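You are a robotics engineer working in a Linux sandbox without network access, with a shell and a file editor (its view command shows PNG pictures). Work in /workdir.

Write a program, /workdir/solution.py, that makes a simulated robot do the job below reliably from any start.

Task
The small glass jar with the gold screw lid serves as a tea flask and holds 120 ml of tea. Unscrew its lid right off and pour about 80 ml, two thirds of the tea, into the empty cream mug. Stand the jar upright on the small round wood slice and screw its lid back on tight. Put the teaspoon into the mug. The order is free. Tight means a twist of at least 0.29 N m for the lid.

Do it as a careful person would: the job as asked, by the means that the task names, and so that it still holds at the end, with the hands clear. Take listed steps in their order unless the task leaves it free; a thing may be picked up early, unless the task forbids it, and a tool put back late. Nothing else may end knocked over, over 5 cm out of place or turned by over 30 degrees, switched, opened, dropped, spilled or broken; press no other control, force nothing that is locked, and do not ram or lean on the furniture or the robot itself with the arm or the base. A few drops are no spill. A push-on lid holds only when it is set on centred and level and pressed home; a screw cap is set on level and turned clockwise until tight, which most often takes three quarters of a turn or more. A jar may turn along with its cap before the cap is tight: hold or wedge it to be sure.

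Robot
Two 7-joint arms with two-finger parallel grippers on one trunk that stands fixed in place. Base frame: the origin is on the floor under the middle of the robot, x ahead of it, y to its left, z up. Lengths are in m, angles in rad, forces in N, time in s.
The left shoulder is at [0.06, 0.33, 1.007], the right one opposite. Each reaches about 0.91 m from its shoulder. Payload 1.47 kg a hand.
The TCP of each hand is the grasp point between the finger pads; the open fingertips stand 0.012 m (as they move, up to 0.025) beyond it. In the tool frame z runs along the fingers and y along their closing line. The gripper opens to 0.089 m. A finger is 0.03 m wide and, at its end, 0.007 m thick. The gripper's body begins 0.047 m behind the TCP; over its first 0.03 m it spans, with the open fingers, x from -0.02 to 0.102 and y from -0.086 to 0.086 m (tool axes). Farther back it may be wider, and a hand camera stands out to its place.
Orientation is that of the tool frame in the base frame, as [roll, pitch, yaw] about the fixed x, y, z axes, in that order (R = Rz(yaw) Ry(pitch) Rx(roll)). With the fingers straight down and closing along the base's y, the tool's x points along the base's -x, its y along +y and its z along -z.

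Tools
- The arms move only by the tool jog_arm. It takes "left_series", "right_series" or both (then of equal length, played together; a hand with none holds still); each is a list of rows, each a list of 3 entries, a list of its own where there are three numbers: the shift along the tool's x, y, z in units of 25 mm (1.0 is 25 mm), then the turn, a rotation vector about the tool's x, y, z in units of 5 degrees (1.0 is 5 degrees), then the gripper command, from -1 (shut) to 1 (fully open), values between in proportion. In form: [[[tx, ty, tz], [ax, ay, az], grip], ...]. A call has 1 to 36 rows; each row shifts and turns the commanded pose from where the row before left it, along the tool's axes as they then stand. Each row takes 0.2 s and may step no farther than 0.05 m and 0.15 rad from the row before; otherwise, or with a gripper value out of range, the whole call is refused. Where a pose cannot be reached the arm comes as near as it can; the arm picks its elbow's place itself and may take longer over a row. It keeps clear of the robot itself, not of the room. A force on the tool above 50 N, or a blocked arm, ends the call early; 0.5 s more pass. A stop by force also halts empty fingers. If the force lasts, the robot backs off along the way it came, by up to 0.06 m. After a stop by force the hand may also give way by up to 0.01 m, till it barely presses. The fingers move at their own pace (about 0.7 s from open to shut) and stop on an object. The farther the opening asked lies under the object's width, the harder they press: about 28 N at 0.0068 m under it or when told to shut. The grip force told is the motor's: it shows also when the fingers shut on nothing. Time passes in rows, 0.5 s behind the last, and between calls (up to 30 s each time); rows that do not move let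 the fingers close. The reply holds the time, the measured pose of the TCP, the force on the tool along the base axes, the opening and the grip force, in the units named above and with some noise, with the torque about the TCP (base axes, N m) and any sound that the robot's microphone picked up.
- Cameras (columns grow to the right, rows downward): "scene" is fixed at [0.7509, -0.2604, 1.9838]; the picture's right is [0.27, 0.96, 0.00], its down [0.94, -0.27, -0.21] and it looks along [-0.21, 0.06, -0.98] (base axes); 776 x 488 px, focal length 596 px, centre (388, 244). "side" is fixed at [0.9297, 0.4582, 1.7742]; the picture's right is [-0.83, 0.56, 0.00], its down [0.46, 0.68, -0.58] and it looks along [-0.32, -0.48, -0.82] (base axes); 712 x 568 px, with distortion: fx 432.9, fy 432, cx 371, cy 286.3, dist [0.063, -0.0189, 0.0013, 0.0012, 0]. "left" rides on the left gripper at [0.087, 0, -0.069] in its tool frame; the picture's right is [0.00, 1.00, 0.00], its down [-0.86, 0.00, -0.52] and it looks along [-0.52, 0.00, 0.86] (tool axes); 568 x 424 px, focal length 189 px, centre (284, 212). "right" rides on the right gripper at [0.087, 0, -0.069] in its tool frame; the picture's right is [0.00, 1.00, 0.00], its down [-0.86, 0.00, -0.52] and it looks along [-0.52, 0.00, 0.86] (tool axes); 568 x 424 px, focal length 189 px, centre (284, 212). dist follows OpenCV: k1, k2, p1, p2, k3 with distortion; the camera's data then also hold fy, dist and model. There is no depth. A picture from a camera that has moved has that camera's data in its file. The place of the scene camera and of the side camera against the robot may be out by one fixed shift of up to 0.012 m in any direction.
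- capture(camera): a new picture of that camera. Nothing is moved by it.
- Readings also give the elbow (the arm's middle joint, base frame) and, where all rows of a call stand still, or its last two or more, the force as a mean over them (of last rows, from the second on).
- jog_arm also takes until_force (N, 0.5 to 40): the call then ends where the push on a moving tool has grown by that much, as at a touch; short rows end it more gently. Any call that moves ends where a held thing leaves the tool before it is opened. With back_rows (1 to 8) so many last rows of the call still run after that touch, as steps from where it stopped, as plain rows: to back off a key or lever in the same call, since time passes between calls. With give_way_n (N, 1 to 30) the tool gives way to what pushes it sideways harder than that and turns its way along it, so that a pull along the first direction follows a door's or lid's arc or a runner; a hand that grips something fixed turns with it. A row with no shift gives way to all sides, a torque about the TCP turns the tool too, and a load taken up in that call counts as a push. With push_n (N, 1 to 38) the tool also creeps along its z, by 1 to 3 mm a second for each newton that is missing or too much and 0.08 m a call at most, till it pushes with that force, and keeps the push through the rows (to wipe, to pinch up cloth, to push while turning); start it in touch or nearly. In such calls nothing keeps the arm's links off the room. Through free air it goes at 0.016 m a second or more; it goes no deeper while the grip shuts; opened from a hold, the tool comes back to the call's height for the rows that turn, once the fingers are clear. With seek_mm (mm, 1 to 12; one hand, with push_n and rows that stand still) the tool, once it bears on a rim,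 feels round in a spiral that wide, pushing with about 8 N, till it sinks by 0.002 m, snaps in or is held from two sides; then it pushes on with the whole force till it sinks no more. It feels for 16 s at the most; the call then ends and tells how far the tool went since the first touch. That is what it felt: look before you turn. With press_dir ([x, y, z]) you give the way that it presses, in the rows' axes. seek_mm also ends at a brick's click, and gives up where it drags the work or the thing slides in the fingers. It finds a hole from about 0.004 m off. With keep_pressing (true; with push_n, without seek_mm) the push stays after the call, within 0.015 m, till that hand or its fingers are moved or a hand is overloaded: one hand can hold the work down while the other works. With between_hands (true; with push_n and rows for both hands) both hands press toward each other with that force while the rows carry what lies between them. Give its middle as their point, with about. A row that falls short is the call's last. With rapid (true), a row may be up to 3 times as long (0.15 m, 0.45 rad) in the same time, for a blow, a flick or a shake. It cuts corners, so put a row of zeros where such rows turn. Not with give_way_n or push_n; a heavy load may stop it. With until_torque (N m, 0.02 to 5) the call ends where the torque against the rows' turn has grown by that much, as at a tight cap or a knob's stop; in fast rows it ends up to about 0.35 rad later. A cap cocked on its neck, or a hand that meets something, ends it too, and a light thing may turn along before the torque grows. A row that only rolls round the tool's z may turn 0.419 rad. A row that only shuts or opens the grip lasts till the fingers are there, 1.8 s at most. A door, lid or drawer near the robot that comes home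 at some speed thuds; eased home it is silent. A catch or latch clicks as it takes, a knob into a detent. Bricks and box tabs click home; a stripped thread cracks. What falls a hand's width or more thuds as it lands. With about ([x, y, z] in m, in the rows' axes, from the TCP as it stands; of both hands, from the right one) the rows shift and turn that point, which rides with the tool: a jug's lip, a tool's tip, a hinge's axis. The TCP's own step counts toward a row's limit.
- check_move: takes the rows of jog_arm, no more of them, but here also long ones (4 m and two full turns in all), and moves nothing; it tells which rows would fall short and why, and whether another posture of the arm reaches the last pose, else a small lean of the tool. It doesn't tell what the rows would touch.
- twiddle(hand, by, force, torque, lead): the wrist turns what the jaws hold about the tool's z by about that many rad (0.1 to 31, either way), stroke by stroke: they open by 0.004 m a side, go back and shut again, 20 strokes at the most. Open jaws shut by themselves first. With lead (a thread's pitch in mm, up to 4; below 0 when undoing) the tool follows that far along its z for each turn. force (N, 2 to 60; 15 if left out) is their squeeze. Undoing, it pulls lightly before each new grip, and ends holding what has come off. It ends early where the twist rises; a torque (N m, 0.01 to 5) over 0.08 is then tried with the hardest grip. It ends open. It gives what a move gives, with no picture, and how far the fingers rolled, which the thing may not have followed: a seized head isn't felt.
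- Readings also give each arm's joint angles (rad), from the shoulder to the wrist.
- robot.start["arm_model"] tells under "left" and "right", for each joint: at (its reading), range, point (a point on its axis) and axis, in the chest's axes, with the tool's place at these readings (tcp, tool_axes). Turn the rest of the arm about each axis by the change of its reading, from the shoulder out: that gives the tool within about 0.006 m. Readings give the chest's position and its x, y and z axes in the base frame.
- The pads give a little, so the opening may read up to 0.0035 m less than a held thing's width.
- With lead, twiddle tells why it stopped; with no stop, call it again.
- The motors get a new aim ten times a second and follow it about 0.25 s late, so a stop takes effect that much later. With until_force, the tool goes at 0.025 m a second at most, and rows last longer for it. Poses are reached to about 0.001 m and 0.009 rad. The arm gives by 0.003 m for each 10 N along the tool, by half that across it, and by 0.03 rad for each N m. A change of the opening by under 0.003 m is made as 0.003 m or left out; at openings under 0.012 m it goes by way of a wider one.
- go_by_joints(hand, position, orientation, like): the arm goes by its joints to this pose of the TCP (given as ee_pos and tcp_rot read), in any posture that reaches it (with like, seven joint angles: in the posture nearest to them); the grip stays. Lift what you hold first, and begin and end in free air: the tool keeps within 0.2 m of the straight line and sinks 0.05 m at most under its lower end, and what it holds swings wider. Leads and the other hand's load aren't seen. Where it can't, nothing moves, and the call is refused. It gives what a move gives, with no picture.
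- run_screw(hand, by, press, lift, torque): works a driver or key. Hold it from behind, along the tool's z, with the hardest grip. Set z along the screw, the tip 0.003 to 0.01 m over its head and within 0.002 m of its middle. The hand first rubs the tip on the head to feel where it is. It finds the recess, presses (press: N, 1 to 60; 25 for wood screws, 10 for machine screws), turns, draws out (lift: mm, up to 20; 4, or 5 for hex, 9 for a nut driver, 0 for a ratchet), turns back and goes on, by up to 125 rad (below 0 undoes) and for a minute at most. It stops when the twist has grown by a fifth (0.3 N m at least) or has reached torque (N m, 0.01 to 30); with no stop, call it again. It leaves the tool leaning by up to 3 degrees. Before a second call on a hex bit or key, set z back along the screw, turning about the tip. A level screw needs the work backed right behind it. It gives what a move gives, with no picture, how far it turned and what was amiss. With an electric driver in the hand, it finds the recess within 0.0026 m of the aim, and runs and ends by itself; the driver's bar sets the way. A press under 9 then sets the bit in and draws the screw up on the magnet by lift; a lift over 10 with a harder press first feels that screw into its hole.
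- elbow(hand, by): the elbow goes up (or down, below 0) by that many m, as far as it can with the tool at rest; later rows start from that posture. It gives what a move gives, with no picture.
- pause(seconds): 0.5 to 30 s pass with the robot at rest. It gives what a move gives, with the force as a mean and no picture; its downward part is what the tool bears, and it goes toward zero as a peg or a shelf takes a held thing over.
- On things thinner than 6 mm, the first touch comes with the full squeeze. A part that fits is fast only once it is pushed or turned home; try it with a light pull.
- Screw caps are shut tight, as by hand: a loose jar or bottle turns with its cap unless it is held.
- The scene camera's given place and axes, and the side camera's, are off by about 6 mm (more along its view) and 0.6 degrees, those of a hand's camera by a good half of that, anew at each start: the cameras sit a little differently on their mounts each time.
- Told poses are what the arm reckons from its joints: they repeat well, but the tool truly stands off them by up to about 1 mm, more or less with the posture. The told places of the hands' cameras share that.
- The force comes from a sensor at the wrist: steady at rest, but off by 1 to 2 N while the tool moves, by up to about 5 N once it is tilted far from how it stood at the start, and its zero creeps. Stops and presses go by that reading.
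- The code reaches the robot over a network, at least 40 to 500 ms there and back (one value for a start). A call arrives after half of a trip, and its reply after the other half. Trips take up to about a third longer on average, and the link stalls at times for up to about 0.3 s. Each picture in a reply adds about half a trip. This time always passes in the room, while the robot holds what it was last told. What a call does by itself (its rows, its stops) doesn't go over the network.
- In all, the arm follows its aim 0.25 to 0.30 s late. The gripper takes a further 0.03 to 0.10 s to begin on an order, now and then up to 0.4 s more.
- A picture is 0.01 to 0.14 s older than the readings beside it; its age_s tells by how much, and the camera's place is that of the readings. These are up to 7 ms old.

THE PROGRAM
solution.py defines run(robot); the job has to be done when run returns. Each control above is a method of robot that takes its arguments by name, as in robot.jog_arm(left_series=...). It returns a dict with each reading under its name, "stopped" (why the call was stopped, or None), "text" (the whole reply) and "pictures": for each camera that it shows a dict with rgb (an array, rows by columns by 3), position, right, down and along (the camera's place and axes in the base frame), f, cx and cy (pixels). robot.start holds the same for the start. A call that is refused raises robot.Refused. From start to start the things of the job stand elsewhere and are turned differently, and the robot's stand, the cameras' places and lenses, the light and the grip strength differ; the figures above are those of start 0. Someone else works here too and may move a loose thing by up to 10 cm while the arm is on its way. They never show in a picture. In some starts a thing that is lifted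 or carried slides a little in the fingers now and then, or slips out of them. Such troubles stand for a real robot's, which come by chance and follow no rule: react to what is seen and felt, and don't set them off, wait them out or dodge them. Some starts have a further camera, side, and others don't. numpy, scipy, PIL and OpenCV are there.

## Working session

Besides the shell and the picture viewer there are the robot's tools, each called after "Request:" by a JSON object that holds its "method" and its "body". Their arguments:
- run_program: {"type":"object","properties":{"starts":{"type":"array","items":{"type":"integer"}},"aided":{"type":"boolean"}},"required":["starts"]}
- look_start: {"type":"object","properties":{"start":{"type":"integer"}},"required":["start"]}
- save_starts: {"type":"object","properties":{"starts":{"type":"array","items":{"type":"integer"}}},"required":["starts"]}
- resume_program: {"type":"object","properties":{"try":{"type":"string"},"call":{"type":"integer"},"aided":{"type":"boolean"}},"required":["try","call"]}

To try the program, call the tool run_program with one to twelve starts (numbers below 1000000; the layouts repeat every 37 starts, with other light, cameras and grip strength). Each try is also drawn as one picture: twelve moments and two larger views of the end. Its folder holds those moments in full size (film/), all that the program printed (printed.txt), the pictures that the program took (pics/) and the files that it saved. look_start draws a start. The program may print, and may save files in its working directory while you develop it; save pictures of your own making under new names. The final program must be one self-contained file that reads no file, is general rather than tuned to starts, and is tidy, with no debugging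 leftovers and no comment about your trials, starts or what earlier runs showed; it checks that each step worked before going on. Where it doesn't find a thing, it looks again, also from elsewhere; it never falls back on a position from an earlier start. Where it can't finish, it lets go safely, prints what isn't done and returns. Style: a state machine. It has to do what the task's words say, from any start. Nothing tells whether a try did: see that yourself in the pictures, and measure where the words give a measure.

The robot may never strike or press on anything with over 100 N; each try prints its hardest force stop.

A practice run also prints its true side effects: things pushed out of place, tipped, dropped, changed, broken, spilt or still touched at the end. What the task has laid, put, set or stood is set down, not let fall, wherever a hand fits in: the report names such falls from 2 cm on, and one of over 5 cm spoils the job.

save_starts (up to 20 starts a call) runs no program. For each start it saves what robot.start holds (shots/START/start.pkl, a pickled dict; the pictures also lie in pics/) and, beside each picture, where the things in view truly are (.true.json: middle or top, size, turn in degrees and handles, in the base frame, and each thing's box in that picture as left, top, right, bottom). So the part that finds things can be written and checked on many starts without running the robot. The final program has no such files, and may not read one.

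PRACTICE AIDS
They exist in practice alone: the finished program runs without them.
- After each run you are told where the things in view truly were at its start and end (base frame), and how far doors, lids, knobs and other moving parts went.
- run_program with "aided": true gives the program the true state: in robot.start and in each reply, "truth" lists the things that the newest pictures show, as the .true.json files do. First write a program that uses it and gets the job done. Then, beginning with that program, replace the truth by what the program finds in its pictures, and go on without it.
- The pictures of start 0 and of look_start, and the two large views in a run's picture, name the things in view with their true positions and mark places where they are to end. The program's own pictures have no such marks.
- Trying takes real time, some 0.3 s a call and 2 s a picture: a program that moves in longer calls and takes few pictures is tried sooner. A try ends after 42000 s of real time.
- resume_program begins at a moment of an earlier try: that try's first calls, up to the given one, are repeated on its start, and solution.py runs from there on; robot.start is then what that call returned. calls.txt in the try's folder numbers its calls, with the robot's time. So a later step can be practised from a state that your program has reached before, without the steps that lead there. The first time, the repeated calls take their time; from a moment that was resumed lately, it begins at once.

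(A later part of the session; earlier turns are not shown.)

```bash
cd /workdir; cat src/a_head.py src/b_view.py src/c_find.py
```

```text
"""Serve tea from a screw-top jar: open it, pour, close it, stand it on the wood slice, add the spoon.

One hand (the lid hand) lifts the jar by its lid and passes it to the other (the
pour hand), which holds the glass while the lid is turned and does the pouring.
Everything is found with the two hand cameras. Job is the state machine.
"""
import itertools
from collections import Counter, namedtuple

import cv2
import numpy as np
from scipy.spatial.transform import Rotation

HANDS = ("left", "right")
UP = np.array([0.0, 0.0, 1.0])

# Sizes in m. The heights of a thing count from its foot.
DESK = 0.75
JAR_RADIUS, JAR_INNER_RADIUS, JAR_FLOOR = 0.0335, 0.0315, 0.003
COLLAR_RADIUS, COLLAR_HEIGHT = 0.028, 0.072
MOUTH_RADIUS, NECK_INNER_RADIUS, MOUTH_HEIGHT = 0.025, 0.0232, 0.088
LID_RADIUS, LID_HEIGHT, LID_TOP = 0.029, 0.015, 0.091
MUG_RADIUS, MUG_INNER_RADIUS, MUG_FLOOR, MUG_HEIGHT = 0.039, 0.035, 0.007, 0.095
SLICE_RADIUS, SLICE_HEIGHT = 0.030, 0.008
SPOON_TIP = np.array([0.07, 0, 0.011])  # from the desk under its middle, x toward the bowl
FULL_OPENING, FINGER_HALF_WIDTH = 0.089, 0.015


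class Trouble(Exception):
    """A step did not work out."""


# ---------------------------------------------------------------- geometry

class Pose(namedtuple("Pose", "place axes")):
    def moved(self, shift):
        return Pose(self.place + shift, self.axes)

    def raised_to(self, z):
        return Pose(at_height(self.place, z), self.axes)

    def points(self, local):
        return self.place + np.asarray(local) @ self.axes.T

    def inverse(self):
        return Pose(-self.axes.T @ self.place, self.axes.T)

    def __matmul__(self, other):
        return Pose(self.points(other.place), self.axes @ other.axes)

    def way_to(self, other):
        """Shift and rotation vector, in base axes, that lead to another pose."""
        return other.place - self.place, Rotation.from_matrix(other.axes @ self.axes.T).as_rotvec()


def unit(vector):
    return np.asarray(vector, float) / np.linalg.norm(vector)


def turn(axis, degrees):
    return Rotation.from_rotvec(np.radians(degrees) * np.asarray(axis, float)).as_matrix()


def toward(heading):
    """Level unit vector(s) for heading(s) in degrees."""
    angle = np.radians(heading)
    return np.stack([np.cos(angle), np.sin(angle), 0 * angle], -1)


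def wrapped(degrees):
    return (degrees + 180) % 360 - 180


def heading_of(vector):
    return np.degrees(np.arctan2(vector[1], vector[0]))


def gap(a, b):
    """Level distance between points."""
    return np.linalg.norm((np.asarray(a) - b)[..., :2], axis=-1)


def at_height(point, z):
    return np.array([point[0], point[1], z])


def tool_axes(heading, lean=0.0):
    """Fingers down, then leaned to point along heading, with the camera on the far or upper side."""
    ahead = toward(heading)
    side = np.cross(ahead, UP)
    return turn(side, lean) @ np.column_stack([ahead, side, -UP])


def finger_reach(opening):
    """How far the fingertips stand beyond the TCP."""
    return np.interp(opening, [0, 0.03, 0.058, 0.075, FULL_OPENING], [0.0245, 0.025, 0.022, 0.018, 0.012])


def hand_points(opening):
    """Points that outline the gripper and its camera, in tool axes."""
    tip, pad, knuckle = finger_reach(opening), opening / 2, 0.06 + 0.3 * opening
    points = [grid(np.linspace(-0.04, 0.04, 5), np.linspace(-0.05, 0.05, 5), [-0.055, -0.1]).reshape(-1, 3),
              grid([-0.058, 0.06, 0.085, 0.112], [-0.025, 0, 0.025], [-0.065, -0.1]).reshape(-1, 3)]
    depths = [-0.05, tip - 0.048, tip - 0.036, tip - 0.012, tip]
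    for z in np.linspace(-0.05, tip, 14):
        half_width = np.interp(z, depths, [0.02, 0.02, 0.016, 0.016, 0.015])
        outer = np.interp(z, depths, [knuckle, pad + 0.032, pad + 0.015, pad + 0.012, pad + 0.007])
        across = np.linspace(pad, outer, 5)
        points.append(grid([-half_width, 0, half_width], np.r_[across, -across], [z]).reshape(-1, 3))
    return np.vstack(points)


def clearance(points, foot, radius, height, hollow=0.0):
    """Least distance from points to an upright cylinder or tube that stands on the desk."""
    distance = gap(points, foot)
    aside = np.maximum(distance - radius, hollow - distance)
    return np.hypot(np.maximum(aside, 0), np.maximum(points[..., 2] - DESK - height, 0)).min()


def steps_along(start, poses, step, step_angle):
    """Poses in even steps on straight lines through the given ones."""
    for pose in poses:
        shift, rotation = start.way_to(pose)
        count = int(max(np.linalg.norm(shift) / step, np.linalg.norm(rotation) / step_angle)) + 1
        for share in np.arange(1, count + 1) / count:
            yield Pose(start.place + share * shift, Rotation.from_rotvec(share * rotation).as_matrix() @ start.axes)
        start = pose


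def grid(*ranges):
    return np.stack(np.meshgrid(*ranges, indexing="ij"), -1)


def maximise(score, start, span, steps, rounds):
    """Coarse-to-fine grid search. score takes rows of parameters and the present grid step."""
    best, span = np.asarray(start, float), np.asarray(span, float)
    for count in [steps] + [5] * rounds:
        trials = best + grid(*[np.linspace(-1, 1, count)] * len(best)).reshape(-1, len(best)) * span
        span = span * 2 / (count - 1)
        values = score(trials, span[0])
        best = trials[np.argmax(values)]
    return best, values.max()


# ---------------------------------------------------------------- pictures

class View:
    """A hand camera picture as log brightness, redness and yellowness, each relative to the bare desk."""

    def __init__(self, picture, tool, opening, mount):
        self.tool, self.place = tool, tool.points(mount)
        self.axes = np.column_stack([picture["right"], picture["down"], picture["along"]])
        self.focal, self.centre = picture["f"], np.array([picture["cx"], picture["cy"]]) - 0.5
        rgb = cv2.GaussianBlur(np.asarray(picture["rgb"], np.float32), (0, 0), 0.6)
        red, green, blue = np.moveaxis(np.log(rgb + 12), -1, 0)
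        self.image = np.dstack([(red + green + blue) / 3, red - green, green - blue])
        self.clear = np.ones(rgb.shape[:2], np.float32)
        self.hide(grid([-0.1, 0.042], [-0.09, 0.09], [-0.047]))
        for side in (-1, 1):
            across = side * (opening / 2 + np.array([-0.002, 0.012]))
            self.hide(grid([-0.017, 0.017], across, finger_reach(opening) + np.array([-0.04, 0.001])))
            self.hide(grid([-0.017, 0.02], [across.mean(), side * 0.09], [-0.047, finger_reach(opening) - 0.035]))
        self.image -= self.desk_colour(rgb)

    def desk_colour(self, rgb):
        """The commonest tint among the bright, even parts of the picture."""
        light = self.image[..., 0]
        even = (np.abs(light - cv2.blur(light, (9, 9))) < 0.02) & (self.clear > 0)
        level = np.percentile(light[even], 80)
        bright = even & (light > level - 0.35)
        unclipped = bright & (rgb.max(-1) < 250)
        pixels = self.image[unclipped if unclipped.sum() > 0.15 * bright.sum() else bright]
        return np.float32([level, *np.median(pixels[:, 1:], axis=0)])

    def hide(self, tool_points):
        """Mark what lies behind a convex part of the hand or its load as not seen."""
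        corners = self.pixels(self.tool.points(tool_points.reshape(-1, 3)))
        cv2.fillConvexPoly(self.clear, cv2.convexHull(corners.round().astype(np.int32)), 0)

    def pixels(self, points):
        local = (points - self.place) @ self.axes
        return self.centre + self.focal * local[..., :2] / np.maximum(local[..., 2:], 0.005)

    def sample(self, points, image=None):
        image = self.image if image is None else image
        where = self.pixels(points).astype(np.float32).reshape(len(points), -1, 2)
        values = cv2.remap(image, where, None, cv2.INTER_LINEAR)
        return values.reshape(points.shape[:-1] + image.shape[2:])

    def sees(self, points):
        return self.sample(points, self.clear) > 0.99


def mount_error(views):
    """Shift of a hand camera on its mount (tool axes), from the outline of the wide open fingers."""
    edges = [([-0.010, 0.0446, 0.0108], [0.012, 0.0446, 0.0108], [0, -1, 0]),
             ([-0.014, 0.0446, -0.024], [-0.014, 0.0446, 0.007], [0, -1, 0]),
             ([0.0152, 0.0465, 0.0104], [0.0152, 0.0500, 0.0104], [0.7, 0, 0.7]),
             ([0.016, 0.0515, -0.022], [0.016, 0.0515, 0.006], [0, 1, 0])]
    outline = np.vstack([np.linspace(a, b, 10) * [1, side, 1] for a, b, _ in edges for side in (-1, 1)])
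    outward = np.vstack([np.tile(out, (10, 1)) * [1, side, 1] for _, _, out in edges for side in (-1, 1)])

    def contrast(shifts, step):
        total = 0
        for view in views:
            outer, inner = (view.sample(view.tool.points(outline + way * outward - shifts[:, None]))[..., 0]
                            for way in max(step, 0.0005) * np.array([1, -1]))
            total = total + np.tanh(3 * (np.exp(outer) - np.exp(inner))).mean(1)
        return total

    return maximise(contrast, [0, 0, 0], [0.009] * 3, 13, 4)[0]


# ---------------------------------------------------------------- finding things on the desk

Top = namedtuple("Top", "radius height redness yellowness")
ROUND_TOPS = {"jar": Top(0.0285, LID_TOP, (-0.05, 0.30), (0.30, 0.65)),
              "lid": Top(0.0285, LID_HEIGHT, (-0.05, 0.30), (0.30, 0.65)),
              "slice": Top(0.0285, SLICE_HEIGHT, (0.04, 0.22), (0.14, 0.28)),
              "mug": Top(0.036, MUG_HEIGHT, (-0.01, 0.13), (0.08, 0.23))}
WORK_CENTRE, WORK_HALF = np.array([0.72, 0.0]), np.array([0.24, 0.64])
LIKELY_FIT, SURE_FIT = 0.5, {"jar": 0.55, "lid": 0.65, "slice": 0.72, "mug": 0.6, "spoon": 0.55}
Sighting = namedtuple("Sighting", "fit place heading")


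def patch(centre, half, step, z=0.0):
    """Level grid of points round centre."""
    reach = [np.arange(-int(h / step), int(h / step) + 1) * step for h in np.broadcast_to(half, 2)]
    return grid(centre[0] + reach[0], centre[1] + reach[1], [z])[:, :, 0]


def spread(values, kernel):
    """Weighted sum of a map under a kernel, at every place."""
    return cv2.filter2D(np.float32(values), -1, np.float32(kernel), borderType=cv2.BORDER_CONSTANT)


def ramp(values, low, high):
    return np.clip((values - low) / (high - low), 0, 1)


def within(values, limits):
    return ramp(np.minimum(values - limits[0], limits[1] - values), -0.05, 0)


def blend(views, points, features):
    """Maps of features over a level grid, merged from the views with the nearest counting most, and what is seen."""
    total, weights = 0, 0
    for view in views:
        weight = cv2.erode(np.float32(view.sees(points)), np.ones((3, 3)))
        weight = weight * (0.3 / np.linalg.norm(points - view.place, axis=-1)) ** 6
        total, weights = total + weight * np.array(features(view.sample(points))), weights + weight
    return (*(total / (weights + 1e-9)), weights > 0)


def edge_field(layers, step):
    """Squared slopes as complex numbers; their angle is twice that of the edge's normal."""
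    slope_x, slope_y = np.gradient(layers, step, axis=(0, 1))
    return ((slope_x + 1j * slope_y) ** 2).sum(-1)


def peak(fit, points, heading=0.0):
    index = np.unravel_index(np.argmax(fit), fit.shape)
    return Sighting(fit[index], at_height(points[index], DESK), heading)


def match_round(views, top, centre, half, step):
    """How well (0 to 1) and where a round top of the right size and tint fits the views best."""
    def features(image):
        edges = edge_field(image * [1, 2, 3], step)
        return edges / (np.abs(edges) + 12 ** 2), image[..., 1], image[..., 2]

    points = patch(centre, np.add(half, top.radius + 0.005), step, DESK + top.height)
    edges, redness, yellowness, seen = blend(views, points, features)
    offsets = patch([0, 0], top.radius + 0.005, step) @ [1, 1j, 0]
    band = np.exp(-((np.abs(offsets) - top.radius) / max(step, 0.0015)) ** 2)
    fit = 0
    for order in (1, 2):
        found = np.abs(edges) * np.exp(order * 1j * np.angle(edges))
        wanted = band * np.exp(order * 2j * np.angle(offsets))
        fit = fit + (spread(found.real, wanted.real) + spread(found.imag, wanted.imag)) / 2
    fit /= np.maximum(spread(seen, band), 0.55 * band.sum())
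    inside = np.abs(np.abs(offsets) - top.radius + 0.007) < 0.004
    for tint, limits in ((redness, top.redness), (yellowness, top.yellowness)):
        fit *= within(spread(tint.real, inside) / (spread(seen, inside) + 0.1), limits)
    return peak(fit, points)


def match_spoon(views, centre, half, step, headings):
    """How well, where and at which heading (toward the bowl) bright metal has the teaspoon's shape."""
    def features(image):
        light = image[..., 0]
        detail = np.abs(light - cv2.GaussianBlur(light, (0, 0), 0.003 / step))
        detail = ramp(cv2.GaussianBlur(detail, (0, 0), 0.0015 / step), 0.02, 0.09)
        tinted = ramp(np.abs(image[..., 1:]).sum(-1), 0.15, 0.25)
        return detail * (1 - tinted), np.maximum(detail, tinted)

    points = patch(centre, np.add(half, 0.09), step, DESK + 0.009)
    metal, busy, seen = blend(views, points, features)
    offsets = patch([0, 0], 0.09, step)
    sightings = []
    for heading in headings:
        along, across = offsets @ toward(heading), np.abs(offsets @ toward(heading + 90))
        off_bowl = (np.hypot((along - 0.048) / 0.022, across / 0.0145) - 1) * 0.0145
        off_handle = np.maximum(across - 0.003 + 0.02 * along, np.abs(along + 0.023) - 0.047)
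        flank = np.abs(np.minimum(off_bowl, off_handle) - 0.011) < 0.005
        bowl, handle, clutter = (spread(values, part) / part.sum() for values, part in
                                 ((metal, off_bowl < 0), (metal, off_handle < 0), (busy + 0.3 * ~seen, flank)))
        sightings.append(peak(np.sqrt(np.maximum(bowl * handle, 0)) - clutter, points, heading))
    return max(sightings, key=lambda sighting: sighting.fit)


def sight(views, name, centre=WORK_CENTRE, half=WORK_HALF):
    """The best match for a thing within half of centre: first roughly, then finely."""
    if name == "spoon":
        rough = match_spoon(views, centre, half, 0.002, np.arange(0, 360, 6))
        fine = match_spoon(views, rough.place, 0.004, 0.001, rough.heading + np.arange(-6, 7, 1.5))
    else:
        rough = match_round(views, ROUND_TOPS[name], centre, half, 0.002)
        fine = match_round(views, ROUND_TOPS[name], rough.place, 0.004, 0.0007)
    return fine._replace(fit=rough.fit)


def handle_heading(views, mug):
    """Direction in which a narrow cream bar stands off the mug."""
    headings = np.arange(0, 360, 5)
    bars = mug + UP * (MUG_HEIGHT - 0.015) + toward(headings)[:, None] * np.linspace(0.046, 0.068, 8)[:, None]
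    aside = toward(headings + 90)[:, None] * 0.013
    score = 0
    for view in views:
        middle, left, right = (view.sample(bars + way * aside)[..., 2] for way in (0, 1, -1))
        seen = view.sees(bars + aside) & view.sees(bars - aside)
        score = score + (seen * np.tanh(15 * (middle - np.maximum(left, right))).clip(0)).sum(1)
    return headings[np.argmax(score)]


def bare_desk(views):
    """Points on the desk, and how far from each the desk is seen to be bare."""
    def features(image):
        light = image[..., 0]
        rough = np.abs(light - cv2.GaussianBlur(light, (0, 0), 1.5)) > 0.15
        return [rough | (np.abs(image[..., 1:]).sum(-1) > 0.17) | (light < -1.2)]

    step = 0.005
    points = patch(WORK_CENTRE, WORK_HALF, step, DESK)
    covered, seen = blend(views, points, features)
    free = np.pad(seen & (covered < 0.5), 1).astype(np.uint8)
    return points.reshape(-1, 3), step * cv2.distanceTransform(free, cv2.DIST_L2, 5)[1:-1, 1:-1].ravel()
```

```bash
cd /workdir; cat src/d_jar.py src/e_arm.py
```

```text
# ---------------------------------------------------------------- the jar and its tea

def jar_cells(step=0.0015):
    """Points that fill the jar's inside evenly, and the ml that each stands for."""
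    across = np.arange(-0.033, 0.0331, step)
    cells = grid(across, across, np.arange(0, MOUTH_HEIGHT, step)).reshape(-1, 3)
    cells += np.random.default_rng(0).uniform(-step / 2, step / 2, cells.shape)
    wall = np.interp(cells[:, 2], [0.058, 0.071], [JAR_INNER_RADIUS, NECK_INNER_RADIUS])
    return cells[(gap(cells, 0) < wall) & (cells[:, 2] > JAR_FLOOR)], 1e6 * step ** 3


CELLS, CELL_ML = jar_cells()


def tilt_that_keeps(volume):
    """Tilt in degrees at which the jar holds just this many ml."""
    tilts = np.arange(100, 20, -2)
    below_lip = CELLS - [NECK_INNER_RADIUS, 0, MOUTH_HEIGHT]
    kept = [CELL_ML * np.sum(below_lip @ turn([0, 1, 0], tilt)[2] < 0) for tilt in tilts]
    return np.interp(volume, kept, tilts)


def tipped_jar(lip, heading, tilt):
    """Pose of the jar (foot; z along it, x toward its lip) when tipped toward heading with its lip at a point."""
    axes = turn(UP, heading) @ turn([0, 1, 0], tilt)
    return Pose(lip - axes @ [MOUTH_RADIUS, 0, MOUTH_HEIGHT], axes)


def lid_grip(foot, heading, lean):
    """Tool pose that has the pads on the lid of an upright jar, just clear of the glass."""
    sine, cosine = np.sin(np.radians(lean)), np.cos(np.radians(lean))
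    place = foot + UP * (0.075 + 0.022 * cosine + FINGER_HALF_WIDTH * sine) - 0.012 * sine * toward(heading)
    return Pose(place, tool_axes(heading, lean))


# ---------------------------------------------------------------- one arm

class Arm:
    """Kinematics, motion, gripper and camera of one arm. readings is shared and kept up to date by both."""

    def __init__(self, robot, hand, readings):
        self.robot, self.hand, self.readings = robot, hand, readings
        model, chest = robot.start["arm_model"][hand], np.array(robot.start["chest position"])
        self.zero, self.limits = np.array(model["at"]), np.array(model["range"]).T + [[0.05], [-0.05]]
        self.pivots, self.joint_axes = chest + model["point"], np.array([unit(axis) for axis in model["axis"]])
        self.zero_pose = Pose(chest + model["tcp"], Rotation.from_matrix(np.transpose(model["tool_axes"])).as_matrix())
        self.shoulder, self.side = self.pivots[0], np.sign(self.pivots[0][1])
        self.mount = self.pose.inverse().points(robot.start["pictures"][hand]["position"])
        self.asked_opening = FULL_OPENING

    @property
    def pose(self):
        return Pose(self.reading("ee_pos"), Rotation.from_euler("xyz", self.reading("tcp_rot")).as_matrix())

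    def reading(self, name):
        return np.array(self.readings[f"{self.hand}_{name}"])

    def heading_to(self, point):
        return heading_of(point - self.shoulder)

    def kinematics(self, joints):
        """Tool pose and Jacobian; turns are weighted by a lever of 0.3 m."""
        chain, pivots, axes = Pose(np.zeros(3), np.eye(3)), [], []
        turns = Rotation.from_rotvec(self.joint_axes * (joints - self.zero)[:, None]).as_matrix()
        for pivot, axis, rotation in zip(self.pivots, self.joint_axes, turns):
            pivots.append(chain.points(pivot))
            axes.append(chain.axes @ axis)
            chain = chain @ Pose(pivot - rotation @ pivot, rotation)
        pose = chain @ self.zero_pose
        return pose, np.hstack([np.cross(axes, pose.place - pivots), 0.3 * np.array(axes)]).T

    def solve(self, pose, joints, weights=1.0):
        """Joint angles near the given ones that reach pose, and how freely the arm moves there (0: out of reach)."""
        for _ in range(30):
            now, jacobian = self.kinematics(joints)
            shift, rotation = now.way_to(pose)
            error = np.r_[shift, 0.3 * rotation]
            if np.linalg.norm(error) < 3e-4:
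                return joints, np.linalg.svd(jacobian, compute_uv=False)[-1]
            jacobian = jacobian * weights
            change = weights * (jacobian.T @ np.linalg.solve(jacobian @ jacobian.T + 1e-4 * np.eye(6), error))
            joints = np.clip(joints + change * min(1, 0.4 / np.abs(change).max()), *self.limits)
        return joints, 0.0

    def posture(self, pose, *onward):
        """An elbow-up posture for pose from which the onward poses are within easy reach, or None."""
        heading = self.heading_to(pose.place - 0.3 * pose.axes[:, 2])
        roll = wrapped(heading_of(pose.axes[:, 1]) + 90 - heading)
        sense = np.sign(self.joint_axes[0][2])
        for wrist in (np.clip(roll, -150, 150), -150 * np.sign(roll))[:1 + (abs(roll) > 120)]:
            seed = np.array([sense * np.radians(heading), 0.5, 0, 1.5, 0, 0.8, -sense * np.radians(wrist)])
            joints, freedom = self.solve(pose, seed, np.array([1, 1, 0.1, 1, 1, 1, 1]))
            if freedom > 0.04 and all(self.solve(other, joints)[1] > 0.04 for other in onward):
                return joints
        return None

    def can_follow(self, poses):
        """Whether the arm can be led through poses from where it stands, with no joint whipping round."""
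        joints = self.reading("joint angles")
        for pose in steps_along(self.pose, poses, 0.01, 0.03):
            before, (joints, freedom) = joints, self.solve(pose, joints)
            if freedom == 0 or np.abs(joints - before).max() > 0.2:
                return False
        return True

    def call(self, control, **arguments):
        reply = control(**arguments)
        self.readings.update(reply)
        return reply

    def jog(self, rows, **options):
        """Play rows. Tells whether a touch or twist that was asked for ended them."""
        grip = 2 * self.asked_opening / FULL_OPENING - 1
        series = [[(shift / 0.025).tolist(), (np.degrees(spin) / 5).tolist(), grip] for shift, spin in rows]
        for first in range(0, len(series), 36):
            options[f"{self.hand}_series"] = series[first:first + 36]
            stopped = self.call(self.robot.jog_arm, **options)["stopped"]
            if stopped and "asked" in stopped:
                return True
            if stopped:
                raise Trouble(stopped)
        return False

    def move(self, *poses, step=0.025, step_angle=0.12, **options):
        """Lead the tool through poses, and make sure that it arrives unless a touch or twist stops it."""
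        path = [self.pose, *steps_along(self.pose, poses, step, step_angle)]
        touched = self.jog([np.array(a.way_to(b)) @ a.axes for a, b in zip(path, path[1:])], **options)
        if not touched and not self.is_at(poses[-1], 0.015, 0.08):
            raise Trouble(f"the {self.hand} hand fell short")
        return touched

    def is_at(self, pose, distance, angle):
        shift, rotation = self.pose.way_to(pose)
        return np.linalg.norm(shift) < distance and np.linalg.norm(rotation) < angle

    def settle(self, *poses, **options):
        """Move, then take out what error is left."""
        self.move(*poses, **options)
        if not self.is_at(poses[-1], 0.0008, 0.008):
            self.move(poses[-1])

    def travel(self, pose, *onward):
        """Go through free air to pose, in a posture that suits the onward poses."""
        joints = self.posture(pose, *onward)
        if joints is None:
            raise Trouble(f"a place is out of the {self.hand} hand's reach")
        self.call(self.robot.go_by_joints, hand=self.hand, position=pose.place.tolist(), like=joints.tolist(),
                  orientation=Rotation.from_matrix(pose.axes).as_euler("xyz").tolist())
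        if self.readings["stopped"] or not self.is_at(pose, 0.015, 0.08):
            raise Trouble(self.readings["stopped"] or f"the {self.hand} hand fell short")

    def grip(self, opening):
        self.asked_opening = opening
        self.jog(np.zeros((1, 2, 3)))

    def holds(self, widths):
        return self.asked_opening == 0 and widths[0] < self.reading("grip_width") < widths[1]

    def look(self):
        picture = self.robot.capture(camera=self.hand)["pictures"][self.hand]
        return View(picture, self.pose, float(self.reading("grip_width")), self.mount)
```

```bash
cd /workdir; cat src/f_job.py; cat dev/wrap.py dev/nopour.py
```

```text
# ---------------------------------------------------------------- the job

STATION = np.array([0.68, 0.18, 0.93])  # the jar's foot while both hands work on it; y is toward the lid hand
BODY_GRIP_HEIGHT, BODY_GRIP_LEAN = 0.026, 96
LIFT = 0.14  # carries the jar over the mug
TRAVEL_HEIGHT = 0.96
STROKE = 155  # degrees that the lid hand can roll either way
TIGHT_TWIST = 0.5  # N m
LID_WIDTHS, BODY_WIDTHS, SPOON_WIDTHS = (0.045, 0.0615), (0.0615, 0.071), (0.0008, 0.03)
AROUND_LID, AROUND_SPOON = 0.076, 0.022  # openings
LOOKOUTS = [[(0.56, 0.15), (0.56, 0.42)], [(0.70, 0.13), (0.72, 0.33), (0.66, 0.55), (0.45, 0.3)]]


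class Job:
    """Each state is a method that returns the next state."""

    def __init__(self, robot):
        readings = dict(robot.start)
        self.robot, self.arms = robot, [Arm(robot, hand, readings) for hand in HANDS]
        self.lid_arm = self.pour_arm = self.carrier = None
        self.places, self.views = {}, []
        self.spoon_heading = self.handle_heading = self.lean = 0.0
        self.jar_in_hand = self.lid_on_jar = self.spoon_in_hand = None
        self.tea_at_first = self.tea = 120.0
        self.done = set()

    # ------------------------------------------------------------ looking

    def nearest_arm(self, point):
        return min(self.arms, key=lambda arm: gap(point, arm.shoulder))

    def go_to_lookout(self, arm, spot=LOOKOUTS[0][-1]):
        place = np.array([spot[0], arm.side * spot[1], 1.0])
        arm.travel(Pose(place, tool_axes(0, 35)))

    def look_down_at(self, arm, point):
        heading = arm.heading_to(point)
        reach = np.clip(gap(point, arm.shoulder) - 0.075, 0.4, 0.8)
        place = at_height(arm.shoulder + reach * toward(heading), TRAVEL_HEIGHT)
        arm.travel(Pose(place, tool_axes(heading, 30 if reach < 0.7 else 37)))
        return arm.look()

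    def note(self, name, sighting):
        """Keep a sighting if it is a sure one."""
        if sighting.fit < SURE_FIT[name]:
            return False
        self.places[name] = sighting.place
        if name == "spoon":
            self.spoon_heading = sighting.heading
        return True

    def refresh(self, name, view, leeway=0.02):
        """Take a thing's place from a closer view, and return how far that lies from the one held so far."""
        before = self.places[name]
        if not self.note(name, sight([view], name, before, 0.12)):
            raise Trouble(f"the {name} is not where it was")
        if gap(self.places[name], before) > leeway:
            raise Trouble(f"the {name} has moved")
        return self.places[name] - before

    def find(self, name):
        """Search the survey's views for a thing; go nearer to a doubtful match."""
        sighting = sight(self.views, name)
        if LIKELY_FIT < sighting.fit < SURE_FIT[name] + 0.1:
            arm = self.nearest_arm(sighting.place)
            self.views.append(self.look_down_at(arm, sighting.place))
            self.go_to_lookout(arm)
            sighting = sight(self.views, name)
        return self.note(name, sighting)

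    # ------------------------------------------------------------ planning

    def room(self, pose, opening, with_jar=False, hollow=0.0):
        """How far a hand at pose stays from the mug, its handle and, if asked, the jar."""
        points, mug = pose.points(hand_points(opening)), self.places["mug"]
        rooms = [clearance(points, mug, MUG_RADIUS, MUG_HEIGHT, hollow)]
        rooms += [clearance(points, mug + out * toward(self.handle_heading), 0.01, MUG_HEIGHT - 0.01)
                  for out in (0.05, 0.068)]
        if with_jar:
            rooms.append(clearance(points, self.places["jar"], JAR_RADIUS, LID_TOP + SLICE_HEIGHT))
        return min(rooms)

    def lid_grips(self, arm, *feet):
        """A lean that serves for the jar at all these places, and the grip at each; None if there is none."""
        def grip_at(foot, lean, room):
            grips = (lid_grip(foot, arm.heading_to(foot) + off, lean) for off in (0, 20, -20, 40, -40, 60, -60, 80, -80))
            return next((grip for grip in grips if self.room(grip, AROUND_LID) > room
                         and arm.posture(grip.moved(UP * LIFT), grip) is not None), None)

        for room, lean in itertools.product((0.015, 0.005), range(10, 51, 5)):
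            grips = [grip_at(foot, lean, room) for foot in feet]
            if all(grips):
                return lean, grips
        return None

    def free_spot(self, radius, cost):
        """The cheapest place with bare desk all round and room for the hand."""
        points, bare = bare_desk(self.views)
        for name, size in (("mug", 0.1), ("slice", 0.04), ("spoon", 0.07), ("jar", 0.07)):
            if name in self.places:
                bare = np.minimum(bare, gap(points, self.places[name]) - size)
        points = points[bare > radius]
        if not len(points):
            raise Trouble("there is no free place on the desk")
        return points[np.argmin(cost(points))]

    def spot_for_both(self):
        return self.free_spot(0.055, lambda points: np.maximum(*(gap(points, arm.shoulder) for arm in self.arms)))

    def share_out_hands(self):
        """The pour hand has to reach the mug; the lid hand had best reach both jar and slice."""
        def cost(pair):
            lid_arm, pour_arm = pair
            stretch = gap(self.places["mug"], pour_arm.shoulder)
            relays = sum(self.lid_grips(lid_arm, self.places[name]) is None for name in ("jar", "slice"))
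            return relays + stretch * (1 if stretch < 0.85 else 100)

        self.lid_arm, self.pour_arm = min(itertools.permutations(self.arms), key=cost)

    def station(self):
        foot = STATION * [1, self.lid_arm.side, 1]
        return Pose(foot, turn(UP, self.pour_arm.heading_to(foot)))

    def station_grip(self, foot):
        """The lid hand's leaning grip at the station, turned to keep clear of the other hand's camera."""
        heading = self.pour_arm.heading_to(foot) - self.lid_arm.side * (80 + 0.8 * self.lean)
        return lid_grip(foot, heading, self.lean)

    def held_jar(self):
        return self.pour_arm.pose @ self.jar_in_hand

    def pour_grip(self, jar):
        return jar @ self.jar_in_hand.inverse()

    # ------------------------------------------------------------ states: getting the jar

    def calibrate(self):
        for arm in self.arms:
            arm.grip(FULL_OPENING)
            views = [arm.look()]
            self.go_to_lookout(arm)
            arm.mount = arm.mount + mount_error(views + [arm.look()])
        return self.survey

    def survey(self):
        self.views = []
        missing = ["mug", "jar", "slice", "spoon"]
        for spots in LOOKOUTS:
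            for arm, spot in itertools.product(self.arms, spots):
                self.go_to_lookout(arm, spot)
                self.views.append(arm.look())
            missing = [name for name in missing if not self.find(name)]
            if not missing:
                break
        else:
            raise Trouble(f"not found: {', '.join(missing)}")
        arm = self.nearest_arm(self.places["mug"])
        view = self.look_down_at(arm, self.places["mug"])
        self.go_to_lookout(arm)
        self.refresh("mug", view)
        self.handle_heading = handle_heading(self.views + [view, view], self.places["mug"])
        return self.take_spoon if "stand" in self.done else self.take_jar

    def take_jar(self):
        """Lift the jar by its lid. Where the hand that needs it can't reach it, the other one passes it on."""
        jar = self.places["jar"]
        if "pour" in self.done:
            arm, goals, after = self.nearest_arm(self.places["slice"]), [self.places["slice"]], self.stand_jar
        else:
            self.share_out_hands()
            arm, goals, after = self.lid_arm, [], self.hand_over
        plan = self.lid_grips(arm, jar, *goals)
        if plan is None:
            arm, after = self.nearest_arm(jar), self.pass_jar_on
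            plan = self.lid_grips(arm, jar, self.spot_for_both())
        if plan is None:
            raise Trouble("the jar is out of reach")
        self.carrier, self.lean, grip = arm, plan[0], plan[1][0]
        arm.travel(grip.moved(UP * LIFT), grip)
        grip = grip.moved(self.refresh("jar", arm.look()))
        arm.move(grip.moved(UP * 0.025))
        grip = grip.moved(self.refresh("jar", arm.look(), 0.008))
        arm.grip(AROUND_LID)
        if arm.move(grip, step=0.005, until_force=6):
            raise Trouble("the fingers met something beside the lid")
        arm.grip(0)
        arm.move(grip.moved(UP * LIFT), step=0.015)
        if not arm.holds(LID_WIDTHS):
            raise Trouble("the jar is not in the fingers")
        del self.places["jar"]
        return after

    def hand_over(self):
        station, arm = self.station(), self.pour_arm
        self.lid_arm.settle(self.station_grip(station.place))
        ahead = station.axes[:, 0]
        grip = Pose(station.place + UP * BODY_GRIP_HEIGHT, tool_axes(heading_of(ahead), BODY_GRIP_LEAN))
        arm.travel(Pose(grip.place - 0.12 * ahead + 0.02 * UP, tool_axes(heading_of(ahead), 68)))
        arm.move(grip.moved(-0.07 * ahead))
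        arm.look()
        arm.settle(grip, step=0.015)
        arm.grip(0)
        if not arm.holds(BODY_WIDTHS):
            raise Trouble("the pour hand missed the jar")
        self.lid_arm.grip(FULL_OPENING)
        self.jar_in_hand = grip.inverse() @ station
        return self.unscrew

    # ------------------------------------------------------------ states: lid and tea

    def lid_roll(self):
        """Degrees by which the lid hand is turned anticlockwise from its middle."""
        pose = self.lid_arm.pose
        return wrapped(heading_of(pose.axes[:, 1]) + 90 - self.lid_arm.heading_to(pose.place))

    def rolled(self, place, roll, rise=0.0):
        """Poses that take the upright lid hand round to roll, the way that its wrist can go."""
        rolls = np.linspace(self.lid_roll(), roll, 4) + self.lid_arm.heading_to(place)
        return [Pose(place + UP * rise * k / 3, tool_axes(rolls[k])) for k in (1, 2, 3)]

    def regrip_lid(self, place, roll):
        arm = self.lid_arm
        arm.grip(FULL_OPENING)
        way = self.rolled(place + UP * 0.02, roll)
        arm.move(arm.pose.moved(UP * 0.02), *way, step_angle=0.14)
        self.pour_arm.look()
        arm.settle(Pose(place, way[-1].axes), step=0.01)
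        arm.grip(0)
        if not arm.holds(LID_WIDTHS):
            raise Trouble("the fingers missed the lid")

    def unscrew(self):
        arm = self.lid_arm
        place = lid_grip(self.held_jar().place, 0, 0).place + UP * 0.002
        self.regrip_lid(place, -STROKE)
        arm.move(*self.rolled(place, STROKE, rise=0.003), step_angle=0.14)
        self.lid_on_jar = self.held_jar().inverse() @ arm.pose
        if arm.move(arm.pose.moved(UP * 0.03), step=0.004, until_force=8):
            raise Trouble("the lid is still on its thread")
        self.pour_arm.look()
        arm.move(arm.pose.moved([0, 0.24 * arm.side, 0]))
        self.pour_arm.look()
        return self.pour

    def pouring(self, heading, tilt, back=0.0):
        """The pour hand's pose with the jar's lip over the mug, as low as the jar's side allows."""
        height = MUG_HEIGHT + np.interp(tilt, [25, 50, 60, 70, 80, 90], [0.11, 0.066, 0.047, 0.034, 0.026, 0.02])
        lip = self.places["mug"] + UP * height - (0.004 + back) * toward(heading)
        return self.pour_grip(tipped_jar(lip, heading, tilt))

    def pour(self):
        arm, station = self.pour_arm, self.station()
        rest = self.pour_grip(Pose(station.place, station.axes @ turn([0, 1, 0], 25)))
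        arm.move(rest, step_angle=0.08)
        arm.look()
        brink, steepest = tilt_that_keeps(self.tea) - 12, tilt_that_keeps(34)

        def way(heading):
            return [self.pouring(heading, 25, 0.09), self.pouring(heading, 42, 0.09),
                    self.pouring(heading, brink), self.pouring(heading, steepest)]

        headings = arm.heading_to(self.places["mug"]) + np.array([0, 15, -15, 30, -30, 45, -45])
        heading = next((h for h in headings if arm.can_follow(way(h) + way(h)[::-1] + [rest])), None)
        if heading is None:
            raise Trouble("the mug is out of the pour hand's reach")
        arm.move(*way(heading)[:2], step=0.02, step_angle=0.07)
        self.refresh("mug", arm.look())
        arm.settle(self.pouring(heading, brink), step=0.012, step_angle=0.05)
        arm.look()
        tilts = np.r_[np.arange(brink + 3, steepest, 3), [steepest] * 12, np.arange(steepest - 8, 42, -8)]
        arm.move(*(self.pouring(heading, tilt) for tilt in tilts), step=0.04, step_angle=0.145)
        arm.move(self.pouring(heading, 42, 0.09), step=0.02)
        arm.look()
        arm.move(self.pouring(heading, 25, 0.09), rest, step=0.02, step_angle=0.07)
        arm.look()
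        self.done.add("pour")
        return self.set_lid_on

    def set_lid_on(self):
        arm = self.lid_arm
        self.pour_arm.settle(self.pour_grip(self.station()), step_angle=0.08)
        self.pour_arm.look()
        seat = self.held_jar() @ self.lid_on_jar
        arm.move(seat.moved(UP * 0.03))
        self.pour_arm.look()
        arm.settle(seat.moved(UP * 0.017))
        arm.move(seat.moved(-UP * 0.008), step=0.002, until_force=5)
        return self.tighten

    def tighten(self):
        arm = self.lid_arm
        for _ in range(2):
            rows = [np.radians([[0, 0, 0], [0, 0, 4]])] * int((self.lid_roll() + STROKE) / 4)
            if arm.jog(rows, push_n=5, until_torque=TIGHT_TWIST):
                self.done.add("close")
                return self.take_back
            self.regrip_lid(arm.pose.place, STROKE)
        raise Trouble("the lid does not get tight")

    # ------------------------------------------------------------ states: putting the jar down

    def take_back(self):
        lid_arm, arm = self.lid_arm, self.pour_arm
        plan, after = self.lid_grips(lid_arm, self.places["slice"]), self.stand_jar
        if plan is None:
            plan, after = self.lid_grips(lid_arm, self.spot_for_both()), self.pass_jar_on
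        self.carrier, self.lean = lid_arm, plan[0]
        lid_arm.grip(FULL_OPENING)
        lid_arm.move(lid_arm.pose.moved(UP * 0.025))
        arm.settle(self.pour_grip(self.station()))
        grip = self.station_grip(self.held_jar().place)
        above = grip.moved(UP * 0.02)
        lid_arm.move(*self.rolled(above.place, 0), above, step_angle=0.14)
        arm.look()
        lid_arm.settle(grip, step=0.01)
        lid_arm.grip(0)
        if not lid_arm.holds(LID_WIDTHS):
            raise Trouble("the fingers missed the lid")
        arm.grip(FULL_OPENING)
        ahead = self.station().axes[:, 0]
        arm.move(arm.pose.moved(-0.07 * ahead))
        arm.look()
        arm.move(Pose(arm.pose.place - 0.05 * ahead + 0.02 * UP, tool_axes(heading_of(ahead), 68)))
        self.go_to_lookout(arm)
        return after

    def carrying_grip(self, foot):
        """The grip for the jar at foot, with the lean that it is held at."""
        arm = self.carrier
        grips = [lid_grip(foot, arm.heading_to(foot) + off, self.lean) for off in (0, 20, -20, 40, -40, 60, -60, 80, -80)]
        for room, grip in itertools.product((0.015, 0.005), grips):
            if self.room(grip, AROUND_LID) > room and arm.can_follow([grip.moved(UP * LIFT), grip]):
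                return grip
        raise Trouble("the jar can't be set down there with this grip")

    def look_past_jar(self):
        arm = self.carrier
        view = arm.look()
        outline = arm.pose.place + (JAR_RADIUS + 0.003) * toward(np.arange(0, 360, 30))
        view.hide(arm.pose.inverse().points(np.r_[outline - UP * 0.01, outline - UP * 0.1]))
        return view

    def set_jar_down(self, grip, foot):
        arm = self.carrier
        arm.settle(grip.moved(UP * 0.02))
        if not arm.move(grip.moved(-UP * 0.012), step=0.002, until_force=4):
            raise Trouble("nothing bears the jar")
        arm.grip(AROUND_LID)
        arm.move(grip.moved(UP * LIFT))
        arm.grip(FULL_OPENING)
        self.places["jar"] = at_height(foot, DESK)
        self.refresh("jar", arm.look(), 0.012)
        self.go_to_lookout(arm)

    def pass_jar_on(self):
        foot = self.spot_for_both()
        grip = self.carrying_grip(foot)
        self.carrier.move(grip.moved(UP * LIFT))
        self.set_jar_down(grip, foot)
        return self.take_jar

    def stand_jar(self):
        arm = self.carrier
        grip = self.carrying_grip(self.places["slice"])
        arm.move(grip.moved(UP * LIFT - 0.1 * np.cross(UP, grip.axes[:, 1])))
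        self.refresh("slice", self.look_past_jar(), 0.15)
        grip = self.carrying_grip(self.places["slice"])
        arm.move(grip.moved(UP * LIFT))
        self.set_jar_down(grip.moved(UP * SLICE_HEIGHT), self.places["slice"])
        self.done.add("stand")
        return self.take_spoon

    # ------------------------------------------------------------ states: the spoon

    def spoon_pose(self):
        return Pose(self.places["spoon"], turn(UP, self.spoon_heading))

    def spoon_grip(self):
        """An arm, its grip in the spoon's axes, and whether that grip is good for the mug as well."""
        options = itertools.product((180, 0), (0, 8, 16, 24, 32, -10, -20), (0, 6, -6, 12, -12, 18, -18, 24, -24))
        options = sorted(options, key=lambda o: 100 * (o[0] == 0 or abs(o[2]) > 6) + abs(o[1]) + 3 * abs(o[2]))
        arm = self.nearest_arm(self.places["spoon"])
        for heading, lean, roll in options:
            final = heading == 180 and abs(roll) <= 6
            axes = turn([1, 0, 0], roll) @ tool_axes(heading, lean)
            lowest = FINGER_HALF_WIDTH * abs(axes[2, 0]) + 0.01 * abs(axes[2, 1])
            grip = Pose([-0.021 if final else -0.005, 0, lowest] - finger_reach(AROUND_SPOON) * axes[:, 2], axes)
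            pose = self.spoon_pose() @ grip
            if (self.room(pose, AROUND_SPOON, with_jar=True) > 0.006
                    and arm.posture(self.above_spoon(arm, pose), pose.moved(UP * 0.05), pose) is not None):
                return arm, grip, final
        raise Trouble("the spoon can't be reached")

    @staticmethod
    def above_spoon(arm, pose):
        """Over a grip on the desk; drawn in where the arm is near the end of its reach."""
        drawn_in = np.clip(gap(pose.place, arm.shoulder) - 0.65, 0, 0.035)
        return pose.raised_to(TRAVEL_HEIGHT - 0.02).moved(-drawn_in * toward(arm.heading_to(pose.place)))

    def take_spoon(self):
        arm, grip, final = self.spoon_grip()
        self.carrier = arm
        pose = self.spoon_pose() @ grip
        arm.travel(self.above_spoon(arm, pose), pose)
        self.refresh("spoon", arm.look())
        pose = self.spoon_pose() @ grip
        arm.asked_opening = AROUND_SPOON
        arm.settle(pose.moved(UP * 0.05), pose.moved(UP * 0.02))
        arm.look()
        if not arm.move(pose.moved(-UP * 0.006), step=0.0015, until_force=3):
            raise Trouble("the fingers did not find the desk")
        arm.move(arm.pose.moved(UP * 0.0005))
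        arm.grip(0)
        self.spoon_in_hand = grip.inverse()
        arm.move(pose.moved(UP * 0.05), self.above_spoon(arm, pose), step=0.015)
        if not arm.holds(SPOON_WIDTHS):
            raise Trouble("the spoon is not in the fingers")
        del self.places["spoon"]
        return self.put_spoon_in if final else self.lay_spoon_handy

    def lay_spoon_handy(self):
        """Lay the spoon where it can be taken straight from above."""
        arm = self.carrier
        spot = self.free_spot(0.08, lambda points: gap(points, arm.shoulder))
        headings = self.spoon_heading + np.array([0, 45, -45, 90, -90, 135, -135, 180])
        for heading in headings:
            pose = Pose(spot, turn(UP, heading)) @ self.spoon_in_hand.inverse()
            if (self.room(pose, AROUND_SPOON, with_jar=True) > 0.01
                    and arm.posture(self.above_spoon(arm, pose), pose) is not None):
                break
        arm.travel(self.above_spoon(arm, pose), pose)
        arm.move(pose.moved(UP * 0.05), pose.moved(UP * 0.015))
        arm.move(pose.moved(-UP * 0.004), step=0.002, until_force=3)
        arm.grip(AROUND_SPOON)
        arm.move(pose.moved(UP * 0.05), self.above_spoon(arm, pose))
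        arm.grip(FULL_OPENING)
        self.places["spoon"], self.spoon_heading = spot, heading
        self.refresh("spoon", arm.look(), 0.1)
        self.go_to_lookout(arm)
        return self.take_spoon

    def spoon_release(self):
        """The tool pose that has the spoon deepest in the mug, slanting as it will lean, with the hand clear."""
        arm, mug = self.carrier, self.places["mug"]
        options = itertools.product(np.arange(0.006, 0.04, 0.003), (0, 25, -25, 50, -50), (26, 21, 16))
        for drop, off, slant in options:
            heading = arm.heading_to(mug) + off
            axes = turn(UP, heading + 180) @ turn([0, 1, 0], 90 - slant)
            tip = mug - 0.022 * toward(heading) + UP * (MUG_FLOOR + drop)
            pose = Pose(tip - axes @ SPOON_TIP, axes) @ self.spoon_in_hand.inverse()
            over = pose.moved(UP * (MUG_HEIGHT + 0.03) + 0.015 * toward(heading))
            if self.room(pose, 0.014, True, MUG_INNER_RADIUS) > 0.004 and arm.posture(over, pose) is not None:
                return over, pose
        raise Trouble("the mug is out of reach with the spoon")

    def put_spoon_in(self):
        arm = self.carrier
        self.refresh("mug", self.look_down_at(arm, self.places["mug"]), 0.15)
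        over, pose = self.spoon_release()
        arm.travel(over, pose)
        arm.look()
        arm.move(pose, step=0.005, until_force=3)
        arm.look()
        arm.grip(0.018)
        arm.move(arm.pose.moved(-0.04 * pose.axes[:, 2] + UP * 0.01), over.moved(-0.04 * pose.axes[:, 2]), step=0.01)
        arm.grip(FULL_OPENING)
        self.look_down_at(arm, self.places["mug"])
        self.go_to_lookout(arm)
        self.done.add("spoon")
        return None

    # ------------------------------------------------------------ running

    def recover(self):
        if any(arm.holds((0.0008, 0.08)) for arm in self.arms):
            return None
        for arm in self.arms:
            if arm.pose.place[2] < 0.9:
                arm.move(self.above_spoon(arm, arm.pose))
            arm.grip(FULL_OPENING)
            self.go_to_lookout(arm)
        return self.survey

    def run(self):
        state, troubles = self.calibrate, 0
        while state and troubles < 4:
            try:
                state = state()
            except (Trouble, self.robot.Refused) as trouble:
                print(f"{state.__name__}: {trouble}")
                state, troubles = self.recover, troubles + 1


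def run(robot):
    Job(robot).run()


# ======== development wrapper (not part of the final program)
import builtins as _b, time as _t, pickle as _p, sys as _s, traceback as _tb
_T0=_t.time(); _SH=[]; _TR={}
def print(*a):
    with open('log.txt','a') as f: _b.print(*a,file=f)
def _where():
    f=_s._getframe(); n=[]
    while f:
        if isinstance(f.f_locals.get('self'),Job) and f.f_code.co_name not in('run','<genexpr>'): n.append(f.f_code.co_name)
        f=f.f_back
    return n[-1] if n else '?'
def _r(v,k=3): return np.round(np.asarray(v,float),k).tolist()
class _Rob:
    def __init__(s,r): s.r=r; s.start=r.start; s.Refused=r.Refused; s.n=0; s.truth(r.start)
    def truth(s,rep):
        t=rep.get('truth') or []
        new={x['name']:x for x in (t['things'] if isinstance(t,dict) and 'things' in t else t) if isinstance(x,dict)}
        _TR.update(new); s.new=new
    def __getattr__(s,name):
        def f(**k):
            rep=getattr(s.r,name)(**k); s.n+=1; s.truth(rep)
            h=k.get('hand') or k.get('camera') or ('left' if 'left_series' in k else 'right')
            if h+'_ee_pos' in rep:
                print(s.n,'[%d]'%(_t.time()-_T0),rep['time_s'],_where(),name[:3],h[0],len(k.get(h+'_series',[])),{a:b for a,b in k.items() if a in('until_force','until_torque','push_n','seek_mm')} or '',rep[h+'_ee_pos'],rep[h+'_tcp_rot'],'F',rep[h+'_contact_force'],'T',rep[h+'_wrist_torque'],'w',rep[h+'_grip_width'],rep[h+'_grasp_force'],'q',_r(rep[h+'_joint angles'],2),('STOP '+rep['stopped'][:70]) if rep['stopped'] else '',*[l for l in rep['text'].split('\n') if 'sound' in l.lower() or 'heard' in l.lower()])
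            return rep
        return f
_look=Arm.look
def _look2(self):
    pic={}
    orig=View.__init__
    def init(v,picture,*a): pic.update(picture); orig(v,picture,*a)
    View.__init__=init
    try: v=_look(self)
    finally: View.__init__=orig
    new=self.robot.new
    _SH.append(dict(n=self.robot.n,state=_where(),hand=self.hand,pic={k:x for k,x in pic.items() if k!='rgb'},pose=tuple(self.pose),w=float(self.reading('grip_width')),mount=self.mount.copy(),truth=dict(_TR),new=list(new),readings={k:x for k,x in self.readings.items() if k.startswith(('left_','right_'))},jih=tuple(_JOB.jar_in_hand) if _JOB.jar_in_hand else None))
    _p.dump(_SH,open('shots.pkl','wb'))
    print(self.robot.n,'LOOK',_where(),self.hand,*['%s %s t%s y%s'%(n,new[n]['centre'],new[n].get('tilt'),new[n].get('yaw')) for n in('button jar','lid','teaspoon') if n in new])
    return v
Arm.look=_look2
_sight=sight
def sight(views,name,*a):
    r=_sight(views,name,*a); t=_TR.get({'jar':'button jar','slice':'birch slice','spoon':'teaspoon'}.get(name,name)); e=''
    if t:
        p=np.array(t['centre'])-(0.019*toward(t['yaw']) if name=='mug' else 0); e='err %s'%_r((r.place-p)[:2]*1000,1)+(' %d'%wrapped(r.heading-t['yaw']) if name=='spoon' else '')
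    print('   SIGHT',_where(),name,'fit %.2f'%r.fit,_r(r.place[:2]),e); return r
def run(robot):
    global _JOB
    try:
        _JOB=Job(_Rob(robot)); _hook(_JOB); _JOB.run()
    except Exception:
        print(_tb.format_exc()); raise
def _hook(job): pass
_ttk=tilt_that_keeps
def tilt_that_keeps(v): return 52 if v>100 else 46
```

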